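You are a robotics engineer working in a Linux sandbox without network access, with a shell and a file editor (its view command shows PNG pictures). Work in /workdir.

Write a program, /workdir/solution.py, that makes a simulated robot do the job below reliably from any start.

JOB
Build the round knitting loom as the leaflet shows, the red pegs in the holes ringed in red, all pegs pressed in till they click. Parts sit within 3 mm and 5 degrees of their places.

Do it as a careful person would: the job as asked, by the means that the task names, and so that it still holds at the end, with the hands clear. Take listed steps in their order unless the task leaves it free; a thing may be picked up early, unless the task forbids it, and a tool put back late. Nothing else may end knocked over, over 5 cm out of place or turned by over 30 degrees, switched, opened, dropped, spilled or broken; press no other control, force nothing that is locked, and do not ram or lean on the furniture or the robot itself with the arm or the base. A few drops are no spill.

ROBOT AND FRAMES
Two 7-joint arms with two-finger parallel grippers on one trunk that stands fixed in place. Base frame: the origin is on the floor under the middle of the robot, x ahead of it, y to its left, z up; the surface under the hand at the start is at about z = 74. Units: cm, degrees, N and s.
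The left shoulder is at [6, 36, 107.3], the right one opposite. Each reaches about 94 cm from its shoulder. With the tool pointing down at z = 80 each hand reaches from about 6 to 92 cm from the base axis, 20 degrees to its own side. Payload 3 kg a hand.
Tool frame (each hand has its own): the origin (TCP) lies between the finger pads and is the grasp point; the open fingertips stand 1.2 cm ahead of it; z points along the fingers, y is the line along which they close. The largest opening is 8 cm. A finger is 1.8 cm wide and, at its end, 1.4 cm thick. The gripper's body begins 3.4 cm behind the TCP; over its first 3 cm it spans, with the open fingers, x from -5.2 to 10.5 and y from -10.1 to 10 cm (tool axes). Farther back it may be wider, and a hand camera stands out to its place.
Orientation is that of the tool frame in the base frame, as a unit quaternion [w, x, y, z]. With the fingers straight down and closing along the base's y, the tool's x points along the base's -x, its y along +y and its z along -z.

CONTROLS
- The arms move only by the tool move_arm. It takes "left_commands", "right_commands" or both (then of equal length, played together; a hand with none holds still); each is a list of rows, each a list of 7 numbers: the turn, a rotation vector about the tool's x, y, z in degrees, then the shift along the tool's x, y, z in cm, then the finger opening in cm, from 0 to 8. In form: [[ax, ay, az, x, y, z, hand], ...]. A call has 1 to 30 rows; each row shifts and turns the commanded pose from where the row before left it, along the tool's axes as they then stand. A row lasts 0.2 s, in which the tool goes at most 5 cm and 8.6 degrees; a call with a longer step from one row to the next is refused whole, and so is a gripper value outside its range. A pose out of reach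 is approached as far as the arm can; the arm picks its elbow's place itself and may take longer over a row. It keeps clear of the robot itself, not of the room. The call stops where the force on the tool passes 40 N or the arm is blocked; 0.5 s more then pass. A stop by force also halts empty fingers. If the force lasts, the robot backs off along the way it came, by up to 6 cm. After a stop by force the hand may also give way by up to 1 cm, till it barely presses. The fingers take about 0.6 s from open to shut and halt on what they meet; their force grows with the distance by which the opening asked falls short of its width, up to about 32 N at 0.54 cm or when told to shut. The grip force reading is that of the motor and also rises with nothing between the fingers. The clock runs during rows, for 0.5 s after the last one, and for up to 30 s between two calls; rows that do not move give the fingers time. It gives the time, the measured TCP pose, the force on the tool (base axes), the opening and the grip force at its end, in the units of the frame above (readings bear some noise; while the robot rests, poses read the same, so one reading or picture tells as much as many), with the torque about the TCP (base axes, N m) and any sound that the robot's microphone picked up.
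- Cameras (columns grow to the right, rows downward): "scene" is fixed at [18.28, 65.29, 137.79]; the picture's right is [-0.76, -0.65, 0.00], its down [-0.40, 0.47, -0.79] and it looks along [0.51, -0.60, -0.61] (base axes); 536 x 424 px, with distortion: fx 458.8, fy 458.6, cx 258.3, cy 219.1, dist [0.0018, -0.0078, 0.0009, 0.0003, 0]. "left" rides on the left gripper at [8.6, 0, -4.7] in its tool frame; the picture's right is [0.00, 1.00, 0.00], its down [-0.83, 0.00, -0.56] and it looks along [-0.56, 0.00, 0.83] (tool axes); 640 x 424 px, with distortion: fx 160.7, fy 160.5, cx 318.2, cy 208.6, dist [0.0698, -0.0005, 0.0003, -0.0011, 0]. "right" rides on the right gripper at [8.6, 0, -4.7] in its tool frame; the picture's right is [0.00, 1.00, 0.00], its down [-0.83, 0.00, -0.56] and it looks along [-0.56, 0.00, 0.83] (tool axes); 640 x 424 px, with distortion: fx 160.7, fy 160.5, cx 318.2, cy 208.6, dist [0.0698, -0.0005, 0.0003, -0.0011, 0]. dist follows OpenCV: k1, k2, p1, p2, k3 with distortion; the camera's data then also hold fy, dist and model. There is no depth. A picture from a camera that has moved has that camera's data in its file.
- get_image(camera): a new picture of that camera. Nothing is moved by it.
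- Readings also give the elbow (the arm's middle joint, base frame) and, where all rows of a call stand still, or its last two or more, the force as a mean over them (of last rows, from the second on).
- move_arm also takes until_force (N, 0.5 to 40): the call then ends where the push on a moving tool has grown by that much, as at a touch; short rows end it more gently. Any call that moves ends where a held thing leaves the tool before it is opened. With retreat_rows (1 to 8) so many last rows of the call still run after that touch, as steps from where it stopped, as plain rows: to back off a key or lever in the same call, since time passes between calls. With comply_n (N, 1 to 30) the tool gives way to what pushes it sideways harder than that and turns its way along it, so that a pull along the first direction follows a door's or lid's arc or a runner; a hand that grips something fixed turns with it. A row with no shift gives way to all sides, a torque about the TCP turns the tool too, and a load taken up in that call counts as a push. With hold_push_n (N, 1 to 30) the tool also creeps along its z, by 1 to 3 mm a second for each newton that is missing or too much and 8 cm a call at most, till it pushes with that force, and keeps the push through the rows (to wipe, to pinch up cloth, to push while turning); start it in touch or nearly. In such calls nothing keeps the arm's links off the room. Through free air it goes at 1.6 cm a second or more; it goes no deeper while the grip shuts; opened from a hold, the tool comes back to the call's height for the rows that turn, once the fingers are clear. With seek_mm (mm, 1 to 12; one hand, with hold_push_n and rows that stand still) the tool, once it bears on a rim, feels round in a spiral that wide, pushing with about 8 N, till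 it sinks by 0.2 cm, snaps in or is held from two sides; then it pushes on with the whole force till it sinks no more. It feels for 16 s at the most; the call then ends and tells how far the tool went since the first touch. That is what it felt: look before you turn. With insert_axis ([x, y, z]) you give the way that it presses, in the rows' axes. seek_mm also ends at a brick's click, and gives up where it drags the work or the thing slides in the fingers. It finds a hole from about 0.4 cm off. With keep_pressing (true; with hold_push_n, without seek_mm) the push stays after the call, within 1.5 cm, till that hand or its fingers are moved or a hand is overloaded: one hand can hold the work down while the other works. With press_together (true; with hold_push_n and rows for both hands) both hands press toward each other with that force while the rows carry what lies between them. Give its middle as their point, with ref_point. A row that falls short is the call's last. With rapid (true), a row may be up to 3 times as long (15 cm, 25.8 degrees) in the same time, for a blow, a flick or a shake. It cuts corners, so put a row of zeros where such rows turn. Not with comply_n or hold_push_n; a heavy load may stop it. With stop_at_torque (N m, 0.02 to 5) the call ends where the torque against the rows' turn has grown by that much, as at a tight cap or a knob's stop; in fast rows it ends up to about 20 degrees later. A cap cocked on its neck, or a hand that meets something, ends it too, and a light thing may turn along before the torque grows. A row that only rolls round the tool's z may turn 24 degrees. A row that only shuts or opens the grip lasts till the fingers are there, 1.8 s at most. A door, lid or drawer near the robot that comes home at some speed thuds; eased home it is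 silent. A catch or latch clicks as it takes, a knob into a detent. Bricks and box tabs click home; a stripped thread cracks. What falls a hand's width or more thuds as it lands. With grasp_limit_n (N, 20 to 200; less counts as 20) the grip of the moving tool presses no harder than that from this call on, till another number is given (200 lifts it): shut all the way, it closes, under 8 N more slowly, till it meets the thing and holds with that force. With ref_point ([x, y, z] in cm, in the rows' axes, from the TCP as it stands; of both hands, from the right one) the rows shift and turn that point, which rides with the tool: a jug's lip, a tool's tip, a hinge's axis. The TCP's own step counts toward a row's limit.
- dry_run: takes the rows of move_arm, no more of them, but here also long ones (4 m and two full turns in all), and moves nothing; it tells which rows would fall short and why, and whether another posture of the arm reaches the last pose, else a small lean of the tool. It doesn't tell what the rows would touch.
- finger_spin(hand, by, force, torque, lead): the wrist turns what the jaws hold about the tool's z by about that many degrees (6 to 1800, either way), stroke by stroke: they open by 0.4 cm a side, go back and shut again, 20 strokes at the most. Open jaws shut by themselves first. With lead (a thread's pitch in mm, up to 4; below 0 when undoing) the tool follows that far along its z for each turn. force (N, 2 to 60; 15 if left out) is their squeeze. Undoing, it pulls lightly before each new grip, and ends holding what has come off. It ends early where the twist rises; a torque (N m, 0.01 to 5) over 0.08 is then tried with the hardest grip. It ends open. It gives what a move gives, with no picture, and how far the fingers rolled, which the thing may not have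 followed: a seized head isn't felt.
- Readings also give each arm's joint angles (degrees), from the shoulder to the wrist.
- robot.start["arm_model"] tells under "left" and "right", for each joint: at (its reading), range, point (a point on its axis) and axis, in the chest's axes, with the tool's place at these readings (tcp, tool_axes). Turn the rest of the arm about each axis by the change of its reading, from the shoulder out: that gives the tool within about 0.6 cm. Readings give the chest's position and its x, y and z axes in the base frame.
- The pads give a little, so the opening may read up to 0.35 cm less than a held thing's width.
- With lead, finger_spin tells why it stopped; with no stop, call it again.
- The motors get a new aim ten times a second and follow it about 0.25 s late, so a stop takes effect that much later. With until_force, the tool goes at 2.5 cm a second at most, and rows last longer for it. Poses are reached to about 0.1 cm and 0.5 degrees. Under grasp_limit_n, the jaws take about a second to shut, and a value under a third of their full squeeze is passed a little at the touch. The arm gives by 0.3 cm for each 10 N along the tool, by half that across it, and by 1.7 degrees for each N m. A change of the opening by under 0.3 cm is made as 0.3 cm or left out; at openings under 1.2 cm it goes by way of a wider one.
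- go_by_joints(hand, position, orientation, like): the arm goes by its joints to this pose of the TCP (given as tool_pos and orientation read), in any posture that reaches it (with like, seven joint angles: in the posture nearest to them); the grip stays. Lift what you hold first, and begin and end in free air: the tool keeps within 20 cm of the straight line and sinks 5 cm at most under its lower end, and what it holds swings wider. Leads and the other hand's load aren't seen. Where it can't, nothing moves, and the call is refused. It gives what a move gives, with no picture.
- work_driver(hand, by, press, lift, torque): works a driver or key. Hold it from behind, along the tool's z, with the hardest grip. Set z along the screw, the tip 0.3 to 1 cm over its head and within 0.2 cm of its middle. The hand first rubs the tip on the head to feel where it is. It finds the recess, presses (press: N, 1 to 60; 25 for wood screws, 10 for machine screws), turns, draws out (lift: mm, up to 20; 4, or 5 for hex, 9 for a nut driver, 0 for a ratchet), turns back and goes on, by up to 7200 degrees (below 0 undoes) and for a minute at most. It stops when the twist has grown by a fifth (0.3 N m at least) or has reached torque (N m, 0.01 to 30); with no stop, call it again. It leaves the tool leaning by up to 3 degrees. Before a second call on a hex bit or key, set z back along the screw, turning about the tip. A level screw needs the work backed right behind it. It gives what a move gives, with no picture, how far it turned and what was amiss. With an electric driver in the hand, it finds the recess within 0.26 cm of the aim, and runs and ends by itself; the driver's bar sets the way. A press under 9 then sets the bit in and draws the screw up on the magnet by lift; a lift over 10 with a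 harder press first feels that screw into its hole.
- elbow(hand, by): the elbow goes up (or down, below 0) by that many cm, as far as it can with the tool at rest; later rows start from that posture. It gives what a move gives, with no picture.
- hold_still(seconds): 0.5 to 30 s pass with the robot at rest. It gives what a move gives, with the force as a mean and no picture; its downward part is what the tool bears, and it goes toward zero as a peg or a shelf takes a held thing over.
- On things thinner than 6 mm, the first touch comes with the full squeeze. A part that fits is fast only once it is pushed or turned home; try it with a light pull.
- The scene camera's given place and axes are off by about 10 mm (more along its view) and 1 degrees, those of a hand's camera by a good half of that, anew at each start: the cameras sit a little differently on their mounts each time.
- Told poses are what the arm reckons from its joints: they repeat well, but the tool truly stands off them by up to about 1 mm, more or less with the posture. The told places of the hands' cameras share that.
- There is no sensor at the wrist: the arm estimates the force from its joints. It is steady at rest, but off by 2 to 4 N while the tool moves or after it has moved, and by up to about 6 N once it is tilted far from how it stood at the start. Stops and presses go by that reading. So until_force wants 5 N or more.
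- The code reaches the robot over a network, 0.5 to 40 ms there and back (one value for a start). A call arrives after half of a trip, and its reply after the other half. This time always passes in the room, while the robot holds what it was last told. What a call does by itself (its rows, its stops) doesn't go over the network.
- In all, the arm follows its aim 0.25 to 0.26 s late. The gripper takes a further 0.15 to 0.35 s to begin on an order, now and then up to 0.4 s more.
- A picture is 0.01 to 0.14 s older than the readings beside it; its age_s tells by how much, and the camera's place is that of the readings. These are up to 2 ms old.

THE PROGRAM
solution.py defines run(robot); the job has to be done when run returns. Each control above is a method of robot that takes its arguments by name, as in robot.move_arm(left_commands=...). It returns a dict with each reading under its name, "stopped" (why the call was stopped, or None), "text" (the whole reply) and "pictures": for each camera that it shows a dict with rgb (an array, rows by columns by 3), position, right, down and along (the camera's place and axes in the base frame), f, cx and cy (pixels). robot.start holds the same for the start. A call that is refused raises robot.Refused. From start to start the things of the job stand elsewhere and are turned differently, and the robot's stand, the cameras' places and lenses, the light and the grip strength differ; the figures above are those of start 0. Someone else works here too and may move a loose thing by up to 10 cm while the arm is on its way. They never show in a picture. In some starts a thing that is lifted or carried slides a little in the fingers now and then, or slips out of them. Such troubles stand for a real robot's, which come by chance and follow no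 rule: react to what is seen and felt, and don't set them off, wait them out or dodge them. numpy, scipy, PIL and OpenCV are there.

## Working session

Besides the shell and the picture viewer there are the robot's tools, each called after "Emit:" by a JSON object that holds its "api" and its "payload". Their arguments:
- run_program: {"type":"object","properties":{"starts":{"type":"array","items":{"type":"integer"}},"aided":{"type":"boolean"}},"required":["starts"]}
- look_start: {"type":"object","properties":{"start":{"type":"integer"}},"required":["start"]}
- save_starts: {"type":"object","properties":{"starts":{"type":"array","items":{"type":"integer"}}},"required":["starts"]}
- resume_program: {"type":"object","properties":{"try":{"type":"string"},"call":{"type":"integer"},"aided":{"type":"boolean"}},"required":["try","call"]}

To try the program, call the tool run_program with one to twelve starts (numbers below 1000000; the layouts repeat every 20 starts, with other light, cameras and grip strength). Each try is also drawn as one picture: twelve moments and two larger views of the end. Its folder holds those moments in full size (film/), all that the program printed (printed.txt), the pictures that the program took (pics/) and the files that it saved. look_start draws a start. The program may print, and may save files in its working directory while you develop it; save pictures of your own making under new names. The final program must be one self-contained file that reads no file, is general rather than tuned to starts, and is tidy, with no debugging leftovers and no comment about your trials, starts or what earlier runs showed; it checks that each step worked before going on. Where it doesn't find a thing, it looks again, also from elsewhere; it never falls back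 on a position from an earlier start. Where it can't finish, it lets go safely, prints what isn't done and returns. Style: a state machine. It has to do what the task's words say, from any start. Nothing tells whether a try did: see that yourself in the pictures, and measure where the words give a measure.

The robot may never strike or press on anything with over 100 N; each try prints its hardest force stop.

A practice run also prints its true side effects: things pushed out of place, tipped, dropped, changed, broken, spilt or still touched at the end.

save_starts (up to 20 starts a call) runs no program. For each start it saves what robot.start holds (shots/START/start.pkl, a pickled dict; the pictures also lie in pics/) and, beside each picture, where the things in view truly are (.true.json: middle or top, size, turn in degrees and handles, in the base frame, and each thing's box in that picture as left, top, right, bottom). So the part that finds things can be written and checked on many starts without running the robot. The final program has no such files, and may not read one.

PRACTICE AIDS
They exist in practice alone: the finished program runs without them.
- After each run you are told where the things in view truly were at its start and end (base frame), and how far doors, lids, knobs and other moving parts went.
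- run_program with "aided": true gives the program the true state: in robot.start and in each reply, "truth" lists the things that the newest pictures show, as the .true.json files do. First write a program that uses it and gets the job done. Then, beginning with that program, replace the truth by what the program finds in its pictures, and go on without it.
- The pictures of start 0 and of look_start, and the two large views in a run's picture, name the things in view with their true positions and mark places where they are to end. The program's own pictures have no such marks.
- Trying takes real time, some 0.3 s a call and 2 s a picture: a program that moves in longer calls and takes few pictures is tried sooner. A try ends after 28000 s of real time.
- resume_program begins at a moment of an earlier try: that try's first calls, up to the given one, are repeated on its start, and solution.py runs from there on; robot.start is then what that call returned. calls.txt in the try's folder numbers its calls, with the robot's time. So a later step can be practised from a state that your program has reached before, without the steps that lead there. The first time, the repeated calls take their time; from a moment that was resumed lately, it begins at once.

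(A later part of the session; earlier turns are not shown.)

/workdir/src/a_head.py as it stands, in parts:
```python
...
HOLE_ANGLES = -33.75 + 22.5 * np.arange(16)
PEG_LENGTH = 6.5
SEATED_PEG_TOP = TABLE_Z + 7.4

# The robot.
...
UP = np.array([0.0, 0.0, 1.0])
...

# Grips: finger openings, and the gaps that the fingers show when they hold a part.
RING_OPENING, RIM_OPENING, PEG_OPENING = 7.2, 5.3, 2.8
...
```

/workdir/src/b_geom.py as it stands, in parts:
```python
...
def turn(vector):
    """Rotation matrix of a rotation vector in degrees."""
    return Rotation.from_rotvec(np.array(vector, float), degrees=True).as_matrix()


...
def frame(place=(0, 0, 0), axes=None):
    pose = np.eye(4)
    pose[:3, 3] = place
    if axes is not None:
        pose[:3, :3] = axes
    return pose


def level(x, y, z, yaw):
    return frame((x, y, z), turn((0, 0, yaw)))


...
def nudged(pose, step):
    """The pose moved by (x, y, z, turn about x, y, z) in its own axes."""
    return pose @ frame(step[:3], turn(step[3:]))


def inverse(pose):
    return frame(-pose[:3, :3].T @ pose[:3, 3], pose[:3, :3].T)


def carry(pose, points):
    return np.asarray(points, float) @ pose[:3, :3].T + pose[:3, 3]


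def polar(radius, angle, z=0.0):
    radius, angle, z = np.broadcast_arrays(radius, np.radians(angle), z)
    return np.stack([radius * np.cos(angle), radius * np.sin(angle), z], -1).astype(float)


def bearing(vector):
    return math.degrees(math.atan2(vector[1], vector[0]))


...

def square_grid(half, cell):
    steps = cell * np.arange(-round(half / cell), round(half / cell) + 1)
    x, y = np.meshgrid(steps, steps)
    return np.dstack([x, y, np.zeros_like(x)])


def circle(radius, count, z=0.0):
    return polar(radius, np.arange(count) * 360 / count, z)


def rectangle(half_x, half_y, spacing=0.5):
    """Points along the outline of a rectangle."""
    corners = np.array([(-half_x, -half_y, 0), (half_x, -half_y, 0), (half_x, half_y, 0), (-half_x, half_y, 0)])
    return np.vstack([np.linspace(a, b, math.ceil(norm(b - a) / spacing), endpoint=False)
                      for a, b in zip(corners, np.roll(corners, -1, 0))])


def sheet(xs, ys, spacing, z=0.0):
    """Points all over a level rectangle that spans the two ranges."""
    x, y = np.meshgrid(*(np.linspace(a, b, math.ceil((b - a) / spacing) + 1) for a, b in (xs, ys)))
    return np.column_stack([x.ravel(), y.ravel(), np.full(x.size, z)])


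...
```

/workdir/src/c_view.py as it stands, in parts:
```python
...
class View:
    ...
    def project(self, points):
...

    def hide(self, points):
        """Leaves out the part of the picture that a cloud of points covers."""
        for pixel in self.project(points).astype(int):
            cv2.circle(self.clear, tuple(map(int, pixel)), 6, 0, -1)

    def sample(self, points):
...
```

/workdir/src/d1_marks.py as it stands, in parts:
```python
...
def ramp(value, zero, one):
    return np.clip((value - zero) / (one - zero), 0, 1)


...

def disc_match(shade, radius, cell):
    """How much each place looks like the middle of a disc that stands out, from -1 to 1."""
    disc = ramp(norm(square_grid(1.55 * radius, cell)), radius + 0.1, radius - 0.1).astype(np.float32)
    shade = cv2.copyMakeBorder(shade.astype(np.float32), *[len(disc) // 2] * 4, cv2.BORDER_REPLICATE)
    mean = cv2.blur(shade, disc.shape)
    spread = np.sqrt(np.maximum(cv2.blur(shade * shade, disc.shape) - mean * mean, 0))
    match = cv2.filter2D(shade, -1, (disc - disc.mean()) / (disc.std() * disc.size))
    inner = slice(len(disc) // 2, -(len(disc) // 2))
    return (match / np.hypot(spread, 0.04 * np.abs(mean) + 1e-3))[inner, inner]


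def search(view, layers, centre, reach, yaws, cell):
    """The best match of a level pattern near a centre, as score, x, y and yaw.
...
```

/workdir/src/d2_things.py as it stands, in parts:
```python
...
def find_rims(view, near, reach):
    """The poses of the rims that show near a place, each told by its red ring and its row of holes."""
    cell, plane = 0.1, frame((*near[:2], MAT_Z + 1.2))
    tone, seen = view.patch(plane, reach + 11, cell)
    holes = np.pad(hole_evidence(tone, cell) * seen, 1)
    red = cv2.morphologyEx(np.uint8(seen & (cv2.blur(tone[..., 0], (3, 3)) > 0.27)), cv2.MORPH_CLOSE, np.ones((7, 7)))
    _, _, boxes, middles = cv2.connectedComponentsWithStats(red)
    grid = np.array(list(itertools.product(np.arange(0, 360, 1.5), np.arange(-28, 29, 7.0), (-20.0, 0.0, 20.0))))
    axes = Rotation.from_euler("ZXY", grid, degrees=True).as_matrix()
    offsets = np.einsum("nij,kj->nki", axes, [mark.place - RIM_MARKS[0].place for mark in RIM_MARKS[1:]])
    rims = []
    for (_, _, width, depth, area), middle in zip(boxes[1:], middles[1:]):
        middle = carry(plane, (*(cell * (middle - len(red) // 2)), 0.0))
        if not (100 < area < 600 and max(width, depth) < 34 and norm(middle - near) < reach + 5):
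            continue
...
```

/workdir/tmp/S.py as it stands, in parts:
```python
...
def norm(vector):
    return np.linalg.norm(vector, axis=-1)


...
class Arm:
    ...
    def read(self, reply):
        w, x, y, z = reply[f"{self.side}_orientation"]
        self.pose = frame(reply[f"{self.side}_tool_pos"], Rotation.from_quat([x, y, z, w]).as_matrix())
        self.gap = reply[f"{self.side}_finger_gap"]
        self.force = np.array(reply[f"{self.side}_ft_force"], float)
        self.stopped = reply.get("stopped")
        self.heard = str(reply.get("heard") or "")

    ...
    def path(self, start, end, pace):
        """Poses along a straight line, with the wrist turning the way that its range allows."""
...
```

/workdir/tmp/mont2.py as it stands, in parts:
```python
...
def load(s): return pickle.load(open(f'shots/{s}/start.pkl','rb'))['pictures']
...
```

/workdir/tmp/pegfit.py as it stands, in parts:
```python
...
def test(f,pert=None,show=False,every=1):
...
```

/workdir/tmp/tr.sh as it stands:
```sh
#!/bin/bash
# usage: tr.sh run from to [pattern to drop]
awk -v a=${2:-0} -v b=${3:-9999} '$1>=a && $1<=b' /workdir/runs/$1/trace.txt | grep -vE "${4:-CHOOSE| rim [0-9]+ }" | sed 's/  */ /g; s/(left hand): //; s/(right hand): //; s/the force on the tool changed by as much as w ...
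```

View /workdir/runs/012_start76/film.png

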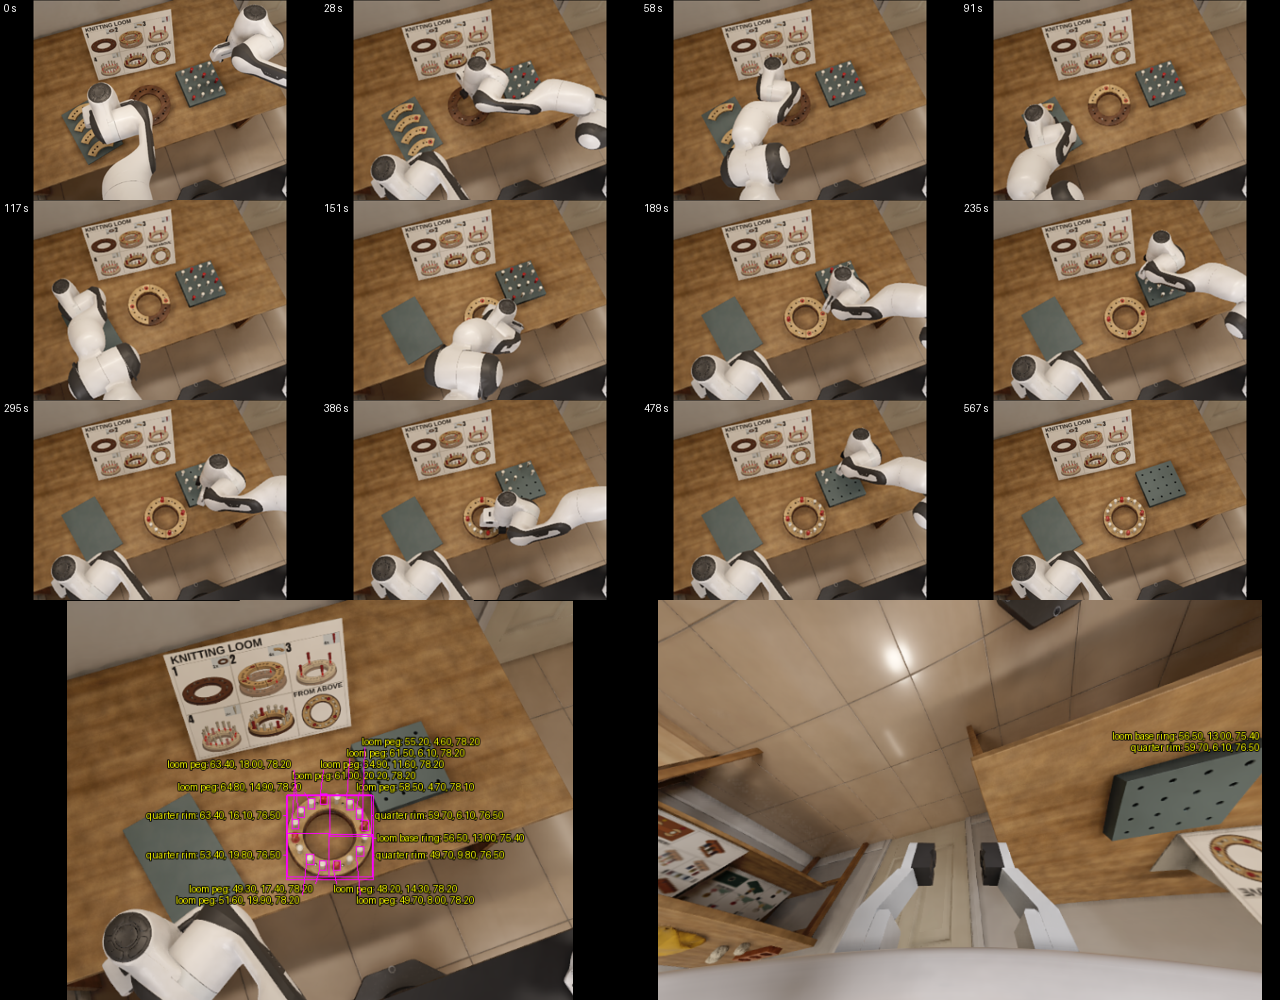

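```bash
cd /workdir/tmp; cat >> lib.py <<'E'
def nudges(run,limit=4):
    L=pickle.load(open(f'/workdir/runs/{run}/rec.pkl','rb')); known=[]; n0=0; last=L[0][2]
    for i,(n,kw,r) in enumerate(L):
        prev=last
        if 't' in r: last=r
        T=r.get('truth')
        if not T: continue
        cur=[(t['name'],np.array(t['centre']),t['yaw'],t['tilt']) for t in T]
        hands=[np.array(q[h+'_tool_pos']) for h in ('left','right') for q in (prev,last) if q[h+'_grasp_force']>5]
        for nme,c,y,tl in cur:
            same=[(norm(c-q[1]),k) for k,q in enumerate(known) if q[0]==nme]
            if i and same and min(same)[0]>0.8 and all(norm(c-h)>19 for h in hands) and n0<limit and (nme!='loom peg' or tl>5 or c[2]<78.0 and i>3):
                n0+=1; print(run,i,nme,c,y,tl,'was',known[min(same)[1]][1:])
        known=cur+[q for q in known if all(norm(q[1]-c[1])>0.5 for c in cur) and all(norm(q[1]-h)>7 for h in hands)]
E
cat > t.py <<'E'
from lib import *
for run in sorted(os.path.basename(d) for d in glob.glob('/workdir/runs/01[0-2]_*')): nudges(run,3)
E
python t.py; cd ..; for r in 011_start43:56:62 011_start58:59:65 011_start47:310:316 011_start49:132:138; do IFS=: read a b c <<<$r; echo $a; tmp/tr.sh $a $b $c CHOOSE; done | cut -c1-100
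```

```text
010_start40 19 loom peg [ 65.1 -26.7  77.9] -94.0 0 was (array([ 60.3, -26.4,  77.9]), -94.0, 0)
010_start40 69 quarter rim [84.6 36.  75.4] 142.0 6 was (array([82. , 41.1, 75.7]), 153.0, 8)
012_start62 12 loom base ring [57.3  1.8 75.4] -1.0 0 was (array([61.5, -2. , 75.4]), -5.0, 0)
012_start72 21 loom peg [ 65.3 -26.4  77.9] -87.0 0 was (array([ 70. , -26.1,  77.9]), -87.0, 0)
012_start72 21 loom peg [ 65.5 -31.2  77.9] -87.0 0 was (array([ 60.5, -26.6,  77.9]), -87.0, 0)
012_start74 23 loom peg [ 68.8 -24.5  77.9] -96.0 0 was (array([ 64. , -24. ,  77.9]), -96.0, 0)
011_start43
 58 follow 18 / 20 [63.84 4.76 75.64] -11.9
 58 rim seated 6 [-0.01 -0.07 -0.14]
 58 PICK_RIM
 58 plan rim 0.2
 60 rim 338 [78.8 27.1] 0.93 6
 60 rim 383 [87.6 28.9] 0.89 6
 60 FIND_RIMS
 62 rim 362 [79. 27.4] 0.92 6
 62 rim 318 [87.6 29.1] 0.73 4
011_start58
 59 rim height 0.04 [-4.2 4.5 8.3] [ 0.01 -0.01]
 63 follow 21 / 21 [64.9 11.35 75.67] 37.5
 63 rim seated 6 [ 0.01 -0. -0.03]
 63 PICK_RIM
 63 plan rim inf
 63 FIND_RIMS
011_start47
 310 pressed -0.01 [-5.1 -4.4 11.8] 'snap'
 313 PICK_PEG
 313 FIND_PEGS
 315 slab 0.99
 315 holder 1.06
 315 pegs ------------w---
 315 follow 16 / 16 [ 76.53 -24.47 77. ] -5.8
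 315 PICK_PEG
 315 plan peg 15 12 0 10 60 0.1
011_start49
 132 gripped 1.22 [0.5 1.1 0.5] [-0.04 -0.01 -0.01]
 133 SEAT_PEG
 135 held peg 0.99 head [ 0.03 0.02 -0. ] tip [0.08 0.02 0. ]
 135 follow 0 / 18 [64.42 2.32 75.7 ] 94.5
 135 FIND_LOOM
 137 find loom 0.99 63.435683058868214 2.87959234633243 94.5099731346751
 137 follow 21 / 22 [63.36 2.88 75.7 ] 94.8
 137 SEAT_PEG
```

```bash
cd /workdir; tmp/tr.sh 012_start62 9 24 'CHOOSE|slab|edge|leaflet|holder' | cut -c1-110; echo; tmp/tr.sh 011_start49 118 135 'CHOOSE' | cut -c1-130; cat >> tmp/lib.py <<'E'
def track(run,name,a,b):
    L=pickle.load(open(f'/workdir/runs/{run}/rec.pkl','rb'))
    for i,(n,kw,r) in enumerate(L):
        if a<=i<=b: print(i,n[:4],[(t['centre'],t['yaw'],t['tilt']) for t in r.get('truth') or [] if t['name']==name][:4],[r.get(h+'_tool_pos') for h in ('left','right') if h+'_commands' in kw],[r.get(h+'_ft_force') for h in ('left','right') if h+'_commands' in kw])
E
cd tmp; python -c "
from lib import *
track('011_start49','loom base ring',120,130)
track('012_start62','loom base ring',9,14)
track('011_start43','quarter rim',58,60)
"
```

```text
 9 ring 0.72 61.75 -1.25
 9 sight [ 0.91 61.95 -1.65 -3.97 75.7 ] 16
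 9 calib [-0.5 0.06 0.14 -0.9 0.32 -0.33] [0.3 0.49 0.91]
 9 grain [ 0.36 0.04 -0.19 -0.15 -0.11 -0.09 -0.1 0.1 ]
 9 ring 0.71 61.0 -1.5
 9 survey 43.45 [(array([86., 1.]), 3), (array([65.2, 26. ]), 0), (array([ 66.6, -28.9]), 2)]
 9 SLIDE_LOOM
 9 site rims [61.5 -0.5 75.7] trouble [1.1 0. 0. 0. ] True
 11 follow 15 / 16 [61.59 -2. 75.66] -4.4
 13 stopped left row 7 the force on the tool changed by as much as w [63.69 6.12 76.98] [ 0.6 -1.3 2.2] 7.18 
 14 FIND_LOOM
 16 find loom 0.9 57.24794089705134 1.7764159827024297 -0.6160662889663122
 16 follow 16 / 16 [57.33 1.83 75.7 ] -1.0
 16 grain [ 0.58 0.2 -0.22 -0.29 -0.3 -0.3 -0.22 0.16]
 16 SLIDE_LOOM
 16 site rims [57.3 1.8 75.7] trouble [0. 0. 0. 0.] True
 16 CALIBRATE
 19 ring 0.8 57.5772987147333 2.5785810857555966
 19 sight [ 0.93 57.24 2.26 -1.71 76.7 ] 16
 21 ring 0.82 56.8272987147333 2.3285810857555966
 21 sight [ 0.91 56.96 1.68 -2.17 76.7 ] 16
 23 ring 0.79 57.0772987147333 2.3285810857555966
 23 sight [ 0.91 57.23 2.15 -2.17 76.7 ] 16
 23 calib [-0.39 -0.6 1.19 -0.11 0.33 -0.23] [0.29 0.39 0.82]
 23 grain [ 0.42 0.06 -0.2 -0.19 -0.18 -0.15 -0.09 0.14]
 23 FIND_RIMS

 118 SEAT_PEG
 120 held peg 0.99 head [ 0.06 -0.05 -0.48] tip [ 0.12 -0.05 -0.48]
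 120 follow 22 / 22 [64.42 2.32 75.62] 94.5
 122 stopped right row 7 the force on the tool changed by as much as [56.97 6.52 82.15] [ 0.9 -1.9 -0.6] 1.22 
 122 entered 2.25 [ 0.9 -1.9 -0.6]
 123 stopped right row 3 it sank and bears again, or is held from two [56.89 6.41 80.68] [-0.1 -0.8 -0.2] 1.22 
 123 sought 0.78 [-0.1 -0.8 -0.2] [-0.06 -0.06] 
 124 pressed 0.01 [-4.2 -4.2 13.5] 'snap'
 127 PICK_PEG
 127 plan peg 8 9 0 40 60 0.1
 129 follow 13 / 15 [ 76.6 -20.08 77.16] 7.1
 129 head red
 132 gripped 1.22 [0.5 1.1 0.5] [-0.04 -0.01 -0.01]
 133 SEAT_PEG
 135 held peg 0.99 head [ 0.03 0.02 -0. ] tip [0.08 0.02 0. ]
 135 follow 0 / 18 [64.42 2.32 75.7 ] 94.5
 135 FIND_LOOM
120 get_ [([64.4, 2.4, 75.4], -85.0, 0)] [] []
121 move [([64.4, 2.4, 75.4], -85.0, 0)] [[56.96, 6.43, 83.0]] [[1.4, 0.2, 0.6]]
122 move [([64.4, 2.4, 75.4], -85.0, 0)] [[56.97, 6.52, 82.15]] [[0.9, -1.9, -0.6]]
123 move [([64.4, 2.4, 75.4], -85.0, 0)] [[56.89, 6.41, 80.68]] [[-0.1, -0.8, -0.2]]
124 move [([64.4, 2.4, 75.4], -85.0, 0)] [[56.94, 6.45, 79.91]] [[-4.2, -4.2, 13.5]]
125 move [([64.4, 2.4, 75.4], -85.0, 0)] [[56.94, 6.45, 79.91]] [[0.0, -0.7, 1.9]]
126 move [([64.0, 2.6, 75.4], -85.0, 0)] [[57.0, 6.36, 79.92]] [[2.9, -1.6, 0.3]]
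127 move [([63.5, 2.9, 75.4], -85.0, 0)] [[56.97, 6.4, 84.42]] [[0.4, -1.2, -0.2]]
128 move [([63.5, 2.9, 75.4], -85.0, 0)] [[79.15, -22.28, 86.79]] [[1.7, -0.4, 1.1]]
129 get_ [([63.5, 2.9, 75.4], -85.0, 0)] [] []
130 move [([63.5, 2.9, 75.4], -85.0, 0)] [[79.23, -22.17, 83.08]] [[0.3, -0.6, 1.4]]
9 get_ [([61.5, -2.0, 75.4], -5.0, 0)] [] []
10 move [([61.5, -2.0, 75.4], -5.0, 0)] [[63.66, 6.16, 84.91]] [[1.0, -3.2, -1.3]]
11 get_ [([61.5, -2.0, 75.4], -5.0, 0)] [] []
12 move [([57.3, 1.8, 75.4], -1.0, 0)] [[63.69, 6.12, 79.33]] [[0.2, -1.2, 2.0]]
13 move [([57.3, 1.8, 75.4], -1.0, 0)] [[63.69, 6.12, 76.98]] [[0.6, -1.3, 2.2]]
14 move [([57.3, 1.8, 75.4], -1.0, 0)] [[63.73, 6.15, 83.94]] [[-0.2, -1.4, 0.2]]
58 get_ [([65.3, 12.2, 76.5], -12.0, 0), ([71.1, 3.2, 76.5], -102.0, 0), ([79.7, 32.0, 76.0], -96.0, 0), ([87.8, 33.7, 76.0], -90.0, 0)] [] []
59 move [([65.3, 12.2, 76.5], -12.0, 0), ([71.1, 3.2, 76.5], -102.0, 0), ([79.7, 32.0, 76.0], -96.0, 0), ([87.8, 33.7, 76.0], -90.0, 0)] [[79.64, 32.86, 84.01]] [[-0.9, -0.4, 1.4]]
60 get_ [([65.3, 12.2, 76.5], -12.0, 0), ([71.1, 3.2, 76.5], -102.0, 0), ([79.7, 32.0, 76.0], -96.0, 0), ([87.8, 33.7, 76.0], -90.0, 0)] [] []
```

```bash
cd /workdir
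grep -h "rim height" runs/01[12]_*/trace.txt | awk '{print $4}' | sort -n | tr '\n' ' '; echo; grep -h "rim seated" runs/01[12]_*/trace.txt | tr -d '[]' | awk '{print $4":"$7}' | sort -t: -k2 -n | (head -5; echo ..; tail -5) | tr '\n' ' '; echo; grep -h "held rim" runs/01[12]_*/trace.txt | tr -d '[]' | awk '{ if ($4<5 || $5^2+$6^2+$7^2>0.09 || $8^2+$9^2+$10^2>9) print}' | sed 's/  */ /g'; grep -B4 -A6 -E "rim height (0\.[3-9]|1)" runs/01[12]_*/trace.txt | cut -c6-130 | sed 's/trace.txt//; s/  */ /g' | head -40;  tmp/tr.sh 012_start77 72 90
```

```text
-0.06 -0.03 -0.02 -0.01 -0.01 -0.01 -0.0 -0.0 -0.0 -0.0 0.0 0.0 0.0 0.0 0.01 0.01 0.01 0.01 0.01 0.02 0.02 0.02 0.02 0.02 0.02 0.02 0.03 0.03 0.03 0.03 0.03 0.04 0.04 0.04 0.04 0.04 0.04 0.05 0.05 0.05 0.05 0.05 0.06 0.06 0.06 0.06 0.06 0.06 0.06 0.06 0.06 0.07 0.07 0.07 0.07 0.07 0.07 0.07 0.07 0.08 0.08 0.1 0.11 0.13 0.17 0.33 0.92 0.93 0.95 
6:-0.14 6:-0.11 6:-0.09 5:-0.07 6:-0.07 .. 
 39 held rim 6 -0.01 0.07 0.1 -0.13 -3.22 -0.91
 38 held rim 6 0.03 0.26 -0.45 -0.75 0.12 3.51
 75 held rim 3 0.44 0.27 0.05 0.78 0.22 3.8 
 80 held rim 3 0.18 0.54 0.54 -6.2 -0.18 3.25
 70 held rim 6 0.03 -0.08 -0.41 -0.43 -0.59 -1.59
 57 held rim 4 0.05 0.1 -0. -0.68 -1.06 0.54
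 52 held rim 6 -0.03 -0.05 -0.11 -1.9 -4.14 -0.54
 81 held rim 6 1.500e-01 4.500e-01 1.000e-02 5.530e+00 1.042e+01 2.650e+00
011_start58/- 72 gripped 3.86 [ 1.6 0.7 -1.7] [ 0.06 -0.01 0.03]
011_start58/- 73 SEAT_RIM
011_start58/- 75 held rim 3 [0.44 0.27 0.05 0.78 0.22 3.8 ]
011_start58/- 75 follow 5 / 6 [64.77 11.33 75.7 ] 37.3
011_start58/: 77 rim height 0.33 [-2.3 5.1 12.5] [-0.17 -0.06]
011_start58/- 78 SEAT_RIM
011_start58/- 80 held rim 3 [ 0.18 0.54 0.54 -6.2 -0.18 3.25]
011_start58/- 80 follow 5 / 6 [64.79 11.31 75.71] 37.4
011_start58/- 82 rim height 0.17 [-1.4 6.5 10.7] [-0.16 -0.01]
011_start58/- 86 follow 16 / 19 [64.76 11.32 75.69] 37.7
011_start58/- 86 rim seated 6 [-0.03 0.07 0.05]

012_start74/- 50 SEAT_RIM
012_start74/- 52 held rim 6 [ 0.06 -0.12 0.01 -0.41 0.17 0.26]
012_start74/- 52 follow 11 / 11 [61.45 6.31 75.76] 7.5
012_start74/- 54 stopped left row 14 (left hand): the force on the tool changed by as much as [62.72 -2.04 78.5
012_start74/: 54 rim height 0.92 [ 1.2 -0.2 -1.2] [0.03 0.05]
012_start74/- 55 SEAT_RIM
012_start74/- 57 held rim 6 [-0. 0.01 -0.01 -0.1 0.09 0.02]
012_start74/- 57 follow 11 / 11 [61.5 6.29 75.73] 7.8
012_start74/- 59 stopped left row 14 (left hand): the force on the tool changed by as much as [62.74 -2.1 78.5
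012_start74/: 59 rim height 0.95 [-0.7 0.2 -0.3] [ 0.07 -0.02]
012_start74/- 60 SEAT_RIM
012_start74/- 62 held rim 6 [ 0. -0.03 0.03 -0.19 0.08 0.02]
012_start74/- 62 follow 11 / 11 [61.53 6.3 75.72] 7.9
012_start74/- 64 stopped left row 15 (left hand): the force on the tool changed by as much as [62.75 -2.06 78.5
012_start74/: 64 rim height 0.93 [ 1.5 0. -1.4] [ 0.04 -0.08]
012_start74/- 65 SEAT_RIM
012_start74/- 67 held rim 6 [ 0. 0.01 -0. -0.15 0.03 0.01]
012_start74/- 67 follow 11 / 12 [61.52 6.29 75.73] 8.0
012_start74/- 69 rim height 0.03 [-2.4 1.8 6.4] [0.05 0.01]
012_start74/- 73 follow 18 / 19 [61.59 6.26 75.73] 8.4
012_start74/- 73 rim seated 6 [ 0.02 0.02 -0.06]
 72 follow 20 / 21 [62.72 5.4 75.7 ] 87.0
 72 rim seated 6 [0. 0.07 0.08]
 72 PICK_RIM
 72 plan rim 14.5
 74 rim at [86.77 36. 76.37] [0.27 0. 0.96] -1 grip [-1.5 -4.7 0.6] [ 18. -29. 0.] 1
 77 gripped 3.85 [0.6 0.4 4.3] [-0.03 -0.09 0.06]
 78 SEAT_RIM
 81 follow 9 / 11 [62.45 5.31 75.98] 86.7
 83 rim height 0.13 [-3.2 -0.8 9.3] [-0.04 0.01]
 87 follow 19 / 21 [62.49 5.26 75.87] 86.7
 87 rim seated 5 [ 0.01 0.03 -0.07]
 87 SLIDE_LOOM
 87 site pegs [62.5 5.3 75.7] trouble [0. 0. 0. 0.] True
 87 FIND_PEGS
 90 slab 0.73
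 90 holder 0.78
 90 pegs wwwrrwwwwrwwwwrw
 90 follow 16 / 16 [ 71.83 -22.09 77. ] 3.1
 90 PICK_PEG
 90 plan peg 0 3 0 30 50 0.1
```

```bash
cd /workdir; cp -r src src_v1; python - <<'E'
import pickle,glob,collections
c=collections.Counter(); st=collections.Counter()
for f in glob.glob('runs/01[0-2]_*/rec.pkl'):
    for n,kw,r in pickle.load(open(f,'rb')):
        if r.get('heard'): c[str(r['heard'])]+=1
        if r.get('stopped'): st[''.join(ch for ch in r['stopped'] if not ch.isdigit())[:130]]+=1
print(c); 
for k,v in st.items(): print(v,k)
E
grep -h " head " runs/01[12]_*/trace.txt | grep -v held | awk '{print $3}' | sort | uniq -c; grep -h inspect runs/012*/trace.txt; grep -h "follow" runs/01[12]_*/trace.txt | awk '{r=$3/($5+1e-9); b=int(r*10); h[b]++} END{for(k=0;k<=10;k++) printf "%d:%d ",k,h[k]}'
```

```text
Counter({'snap': 263, 'thud': 1})
64 stopped in row  (right hand): the force on the tool changed by as much as was asked; the commanded pose now lies on the row's line
47 stopped in row  (right hand): it sank and bears again, or is held from two sides; the commanded pose is now the measured one
5 stopped in row  (left hand): the force on the tool changed by as much as was asked; the commanded pose now lies on the row's line,
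1 stopped in row  (right hand): the force on the tool passed its limit at  N (the readings are from after the stop); the commanded p
     60 red
    180 white
 315    inspect rwwwrw-wrwwwrwww
 321    inspect rwwwrwwwrwwwr-w-
 313    inspect rwwwrwwwrwww-w-w
 323    inspect rwwwrwwwrwwwrwww
 310    inspect rwwwrwwwrww-r-ww
 332    inspect rw-w-wwwrwwwrwww
 316    inspect -wwwrwwwrwwwrw-w
 334    inspect -wwwrwwwrwwwr-w-
 316    inspect -wwwrwwwrwwwrw-w
0:9 1:3 2:0 3:1 4:8 5:15 6:36 7:97 8:188 9:369 10:0 
```

```bash
cd /workdir; python - <<'E'
def sub(p,a,b,n=1):
    s=open(p).read(); assert s.count(a)>=1,(p,a); open(p,'w').write(s.replace(a,b) if n==0 else s.replace(a,b,n))
def cut(p,a,b,new):
    s=open(p).read(); i=s.index(a); j=s.index(b,i) if b else len(s); open(p,'w').write(s[:i]+new+s[j:])
# head
cut('src/a_head.py','# Grips: finger',None,'''# How the work is done.
PEG_GRIP_DEPTH = 2.0
PEG_HOVER = 7.5
PATIENCE = 8


''')
sub('src/a_head.py','PEG_LENGTH = 6.5\n','PEG_LENGTH = 6.5\nPEG_STEM = 2.4\n')
sub('src/b_geom.py','\n\n\n\n\ndef square_grid','\n\n\ndef square_grid')
sub('src/c_view.py','''    def hide(self, points):
        """Leaves out the part of the picture that a cloud of points covers."""
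        for pixel in self.project(points).astype(int):
            cv2.circle(self.clear, tuple(map(int, pixel)), 6, 0, -1)
''','''    def hide(self, points, radius=6):
        """Leaves out the part of the picture that a cloud of points covers."""
        for pixel in self.project(points).astype(int):
            cv2.circle(self.clear, tuple(map(int, pixel)), radius, 0, -1)
''')
# rims: red ring by local contrast
sub('src/d2_things.py','''    red = cv2.morphologyEx(np.uint8(seen & (cv2.blur(tone[..., 0], (3, 3)) > 0.27)), cv2.MORPH_CLOSE, np.ones((7, 7)))
''','''    red = seen & (stands_out(cv2.blur(tone[..., 0], (3, 3)), 3.4, cell) > 0.16) & (tone[..., 0] > 0.1)
    red = cv2.morphologyEx(np.uint8(red), cv2.MORPH_CLOSE, np.ones((7, 7)))
''')
sub('src/d1_marks.py','def disc_match(','''def stands_out(shade, width, cell):
    """How far a shade rises above its surroundings, in spots and stripes narrower than a width."""
    disc = cv2.getStructuringElement(cv2.MORPH_ELLIPSE, (2 * round(width / cell / 2) + 1,) * 2)
    return cv2.morphologyEx(shade, cv2.MORPH_TOPHAT, disc)


def disc_match(''')
open('src/d3_pegs.py','w').write('''

def peg_edges():
    """Points on the edges that a peg shows to an eye along +x, and the directions across these edges.

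    A peg's frame has its origin on top of the head, and its z points from the tip to the head.
    """
    rows = [(0.0, 0.53, angle, -0.2, 1.0) for angle in (140, 165, 195, 220)]
    rows += [(0.0, 0.53, angle, 0.2, -1.0) for angle in (-40, -15, 15, 40)]
    rows += [(0.42, 0.8, angle, 0.2, -1.0) for angle in (-35, -12, 12, 35)]
    rows += [(PEG_LENGTH, 0.27, angle, 1.0, -1.0) for angle in (-50, -30, -10, 10, 30, 50)]
    sides = [(0.15, 0.63, 100, 0.7), (0.28, 0.72, 100, 0.7), (0.42, 0.8, 85, 0.0), (0.58, 0.73, 75, -0.4),
             (3.8, 0.65, 87, 0.0), (4.0, 0.65, 87, 0.0), (4.1, 0.65, 50, -1.0), (4.1, 0.65, 62, -1.0)]
    sides += [(depth, 0.4, 88, 0.0) for depth in (5.0, 5.4, 5.8, 6.2)]
    rows += [(depth, radius, sign * angle, 1.0, rise) for depth, radius, angle, rise in sides for sign in (-1, 1)]
    depth, radius, angle, outward, rise = np.array(rows).T
    return polar(radius, angle, -depth), polar(outward, angle, rise)


def edge_contrast(view, pivot, steps, width):
    """How well the picture shows a peg's edges, from 0 to 1, for each step away from a pose of its grip point."""
    facing = turn((0, 0, bearing(carry(inverse(pivot), view.eye))))
    points, directions = (array @ facing.T for array in peg_edges())
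    points = points + PEG_GRIP_DEPTH * UP
    across = view.project(carry(pivot, points + 0.05 * directions)) - view.project(carry(pivot, points))
    across *= width / (norm(across)[:, None] + 1e-9)
    pixels = view.project(carry(pivot, points @ turn(-steps[:, 3:]) + steps[:, None, :3]))

    def change(way):
        first, second = (cv2.remap(view.tone, np.float32(pixels + sign * way), None, cv2.INTER_LINEAR)
                         for sign in (-1, 1))
        return norm((first - second) * (2.5, 2.5, 1.0))

    edge = change(across)
    return np.mean(edge / (0.3 + edge + change(across[:, ::-1] * (1, -1))), axis=1)


def fit_peg(views, start, leeway, usual):
    """Moves a peg's pose until its edges meet the pictures; gives the pose and their contrast.

    leeway and usual tell how far it can be off, and how far it mostly is, along and about its axes.
    """
    pivot, best = start @ frame(-PEG_GRIP_DEPTH * UP), np.zeros(6)
    scatter = np.random.default_rng(0).uniform(-1, 1, (6, 4000, 6))
    for level_, draws in enumerate(scatter):
        steps = best + draws * np.abs(draws) ** 0.5 * leeway * 0.55 ** level_
        contrast = np.mean([edge_contrast(view, pivot, steps, max(2.0 - 0.3 * level_, 1.2)) for view in views], axis=0)
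        winner = np.argmax(contrast - 0.012 * np.log1p((steps / usual) ** 2).sum(1))
        best = steps[winner]
    return nudged(pivot, best) @ frame(PEG_GRIP_DEPTH * UP), contrast[winner]


def white_stripe(tone, cell):
    return ramp(stands_out(tone[..., 2] - tone[..., 1], 2.4, cell), 0.15, 0.5)


def red_stripe(tone, cell):
    return ramp(stands_out(tone[..., 0].copy(), 2.4, cell), 0.15, 0.35)


def find_lying_peg(view, colour, height, near, reach):
    """The pose, with x up, of what looks most like a peg whose axis lies at a height, or None."""
    stripe = red_stripe if colour == "red" else white_stripe
    body = np.vstack([sheet((-0.6, 3.0), (-0.4, 0.4), 0.4), sheet((-3.0, -0.8), (-0.1, 0.1), 0.3)])
    around = np.vstack([rectangle(3.8, 1.2, 0.4)] + [sheet((-3.2, -1.3), (y, y), 0.2) for y in (-0.7, 0.7)])
    layers = [(height, stripe, body, 1.0), (height, stripe, around, -1.0)]
    score, x, y, yaw = search(view, layers, near, reach, range(0, 360, 6), 0.15)
    print('   lying', colour, height, round(score, 2), round(x, 1), round(y, 1), yaw)  #D
    if score < 0.4:
        return None
    return level(x, y, height, yaw) @ frame((PEG_LENGTH / 2, 0, 0), turn((0, 90, 0)) @ turn((0, 0, 180)))


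''')
E
cd tmp; cat > t.py <<'E'
from pegfit import *
import time
t=time.time()
f=lambda v,s: fit_peg([v],s,(0.5,0.15,1.0,1.0,8,0),(0.04,0.1,0.5,0.5,0.6,1))
test(f,every=2,show=True); print(time.time()-t)
test(f,pert=np.array([0.35,0.05,0.6,0,6,0]),every=3)
E
python t.py
```

```text
010_start40 335 [-0.01 -0.06 -0.82  0.03  0.45] [0.22 0.02 0.69 2.  ]
011_start43 169 [-0.02  0.01  0.16  0.12  0.45] None
011_start49 106 [ 0.03  0.02 -0.33 -0.28  0.69] [-0.03 -0.03  0.41  0.  ]
011_start49 311 [-0.    0.01 -0.47 -0.03  0.56] [ 0.   -0.1   0.46  1.  ]
011_start58 250 [-0.09  0.01 -0.56  0.78  0.53] None
tipx [0.02 0.04 0.07 0.1 ] tipy [0.01 0.04 0.09] z [0.03 0.07] tilt [0.14 0.32 0.73 1.01] c [0.36 0.41 0.52]
29.026731252670288
tipx [0.1  0.2  0.25 0.58] tipy [0.02 0.04 0.06] z [0.06 0.17] tilt [1.53 3.82 4.58 4.66] c [0.34 0.4  0.51]
```

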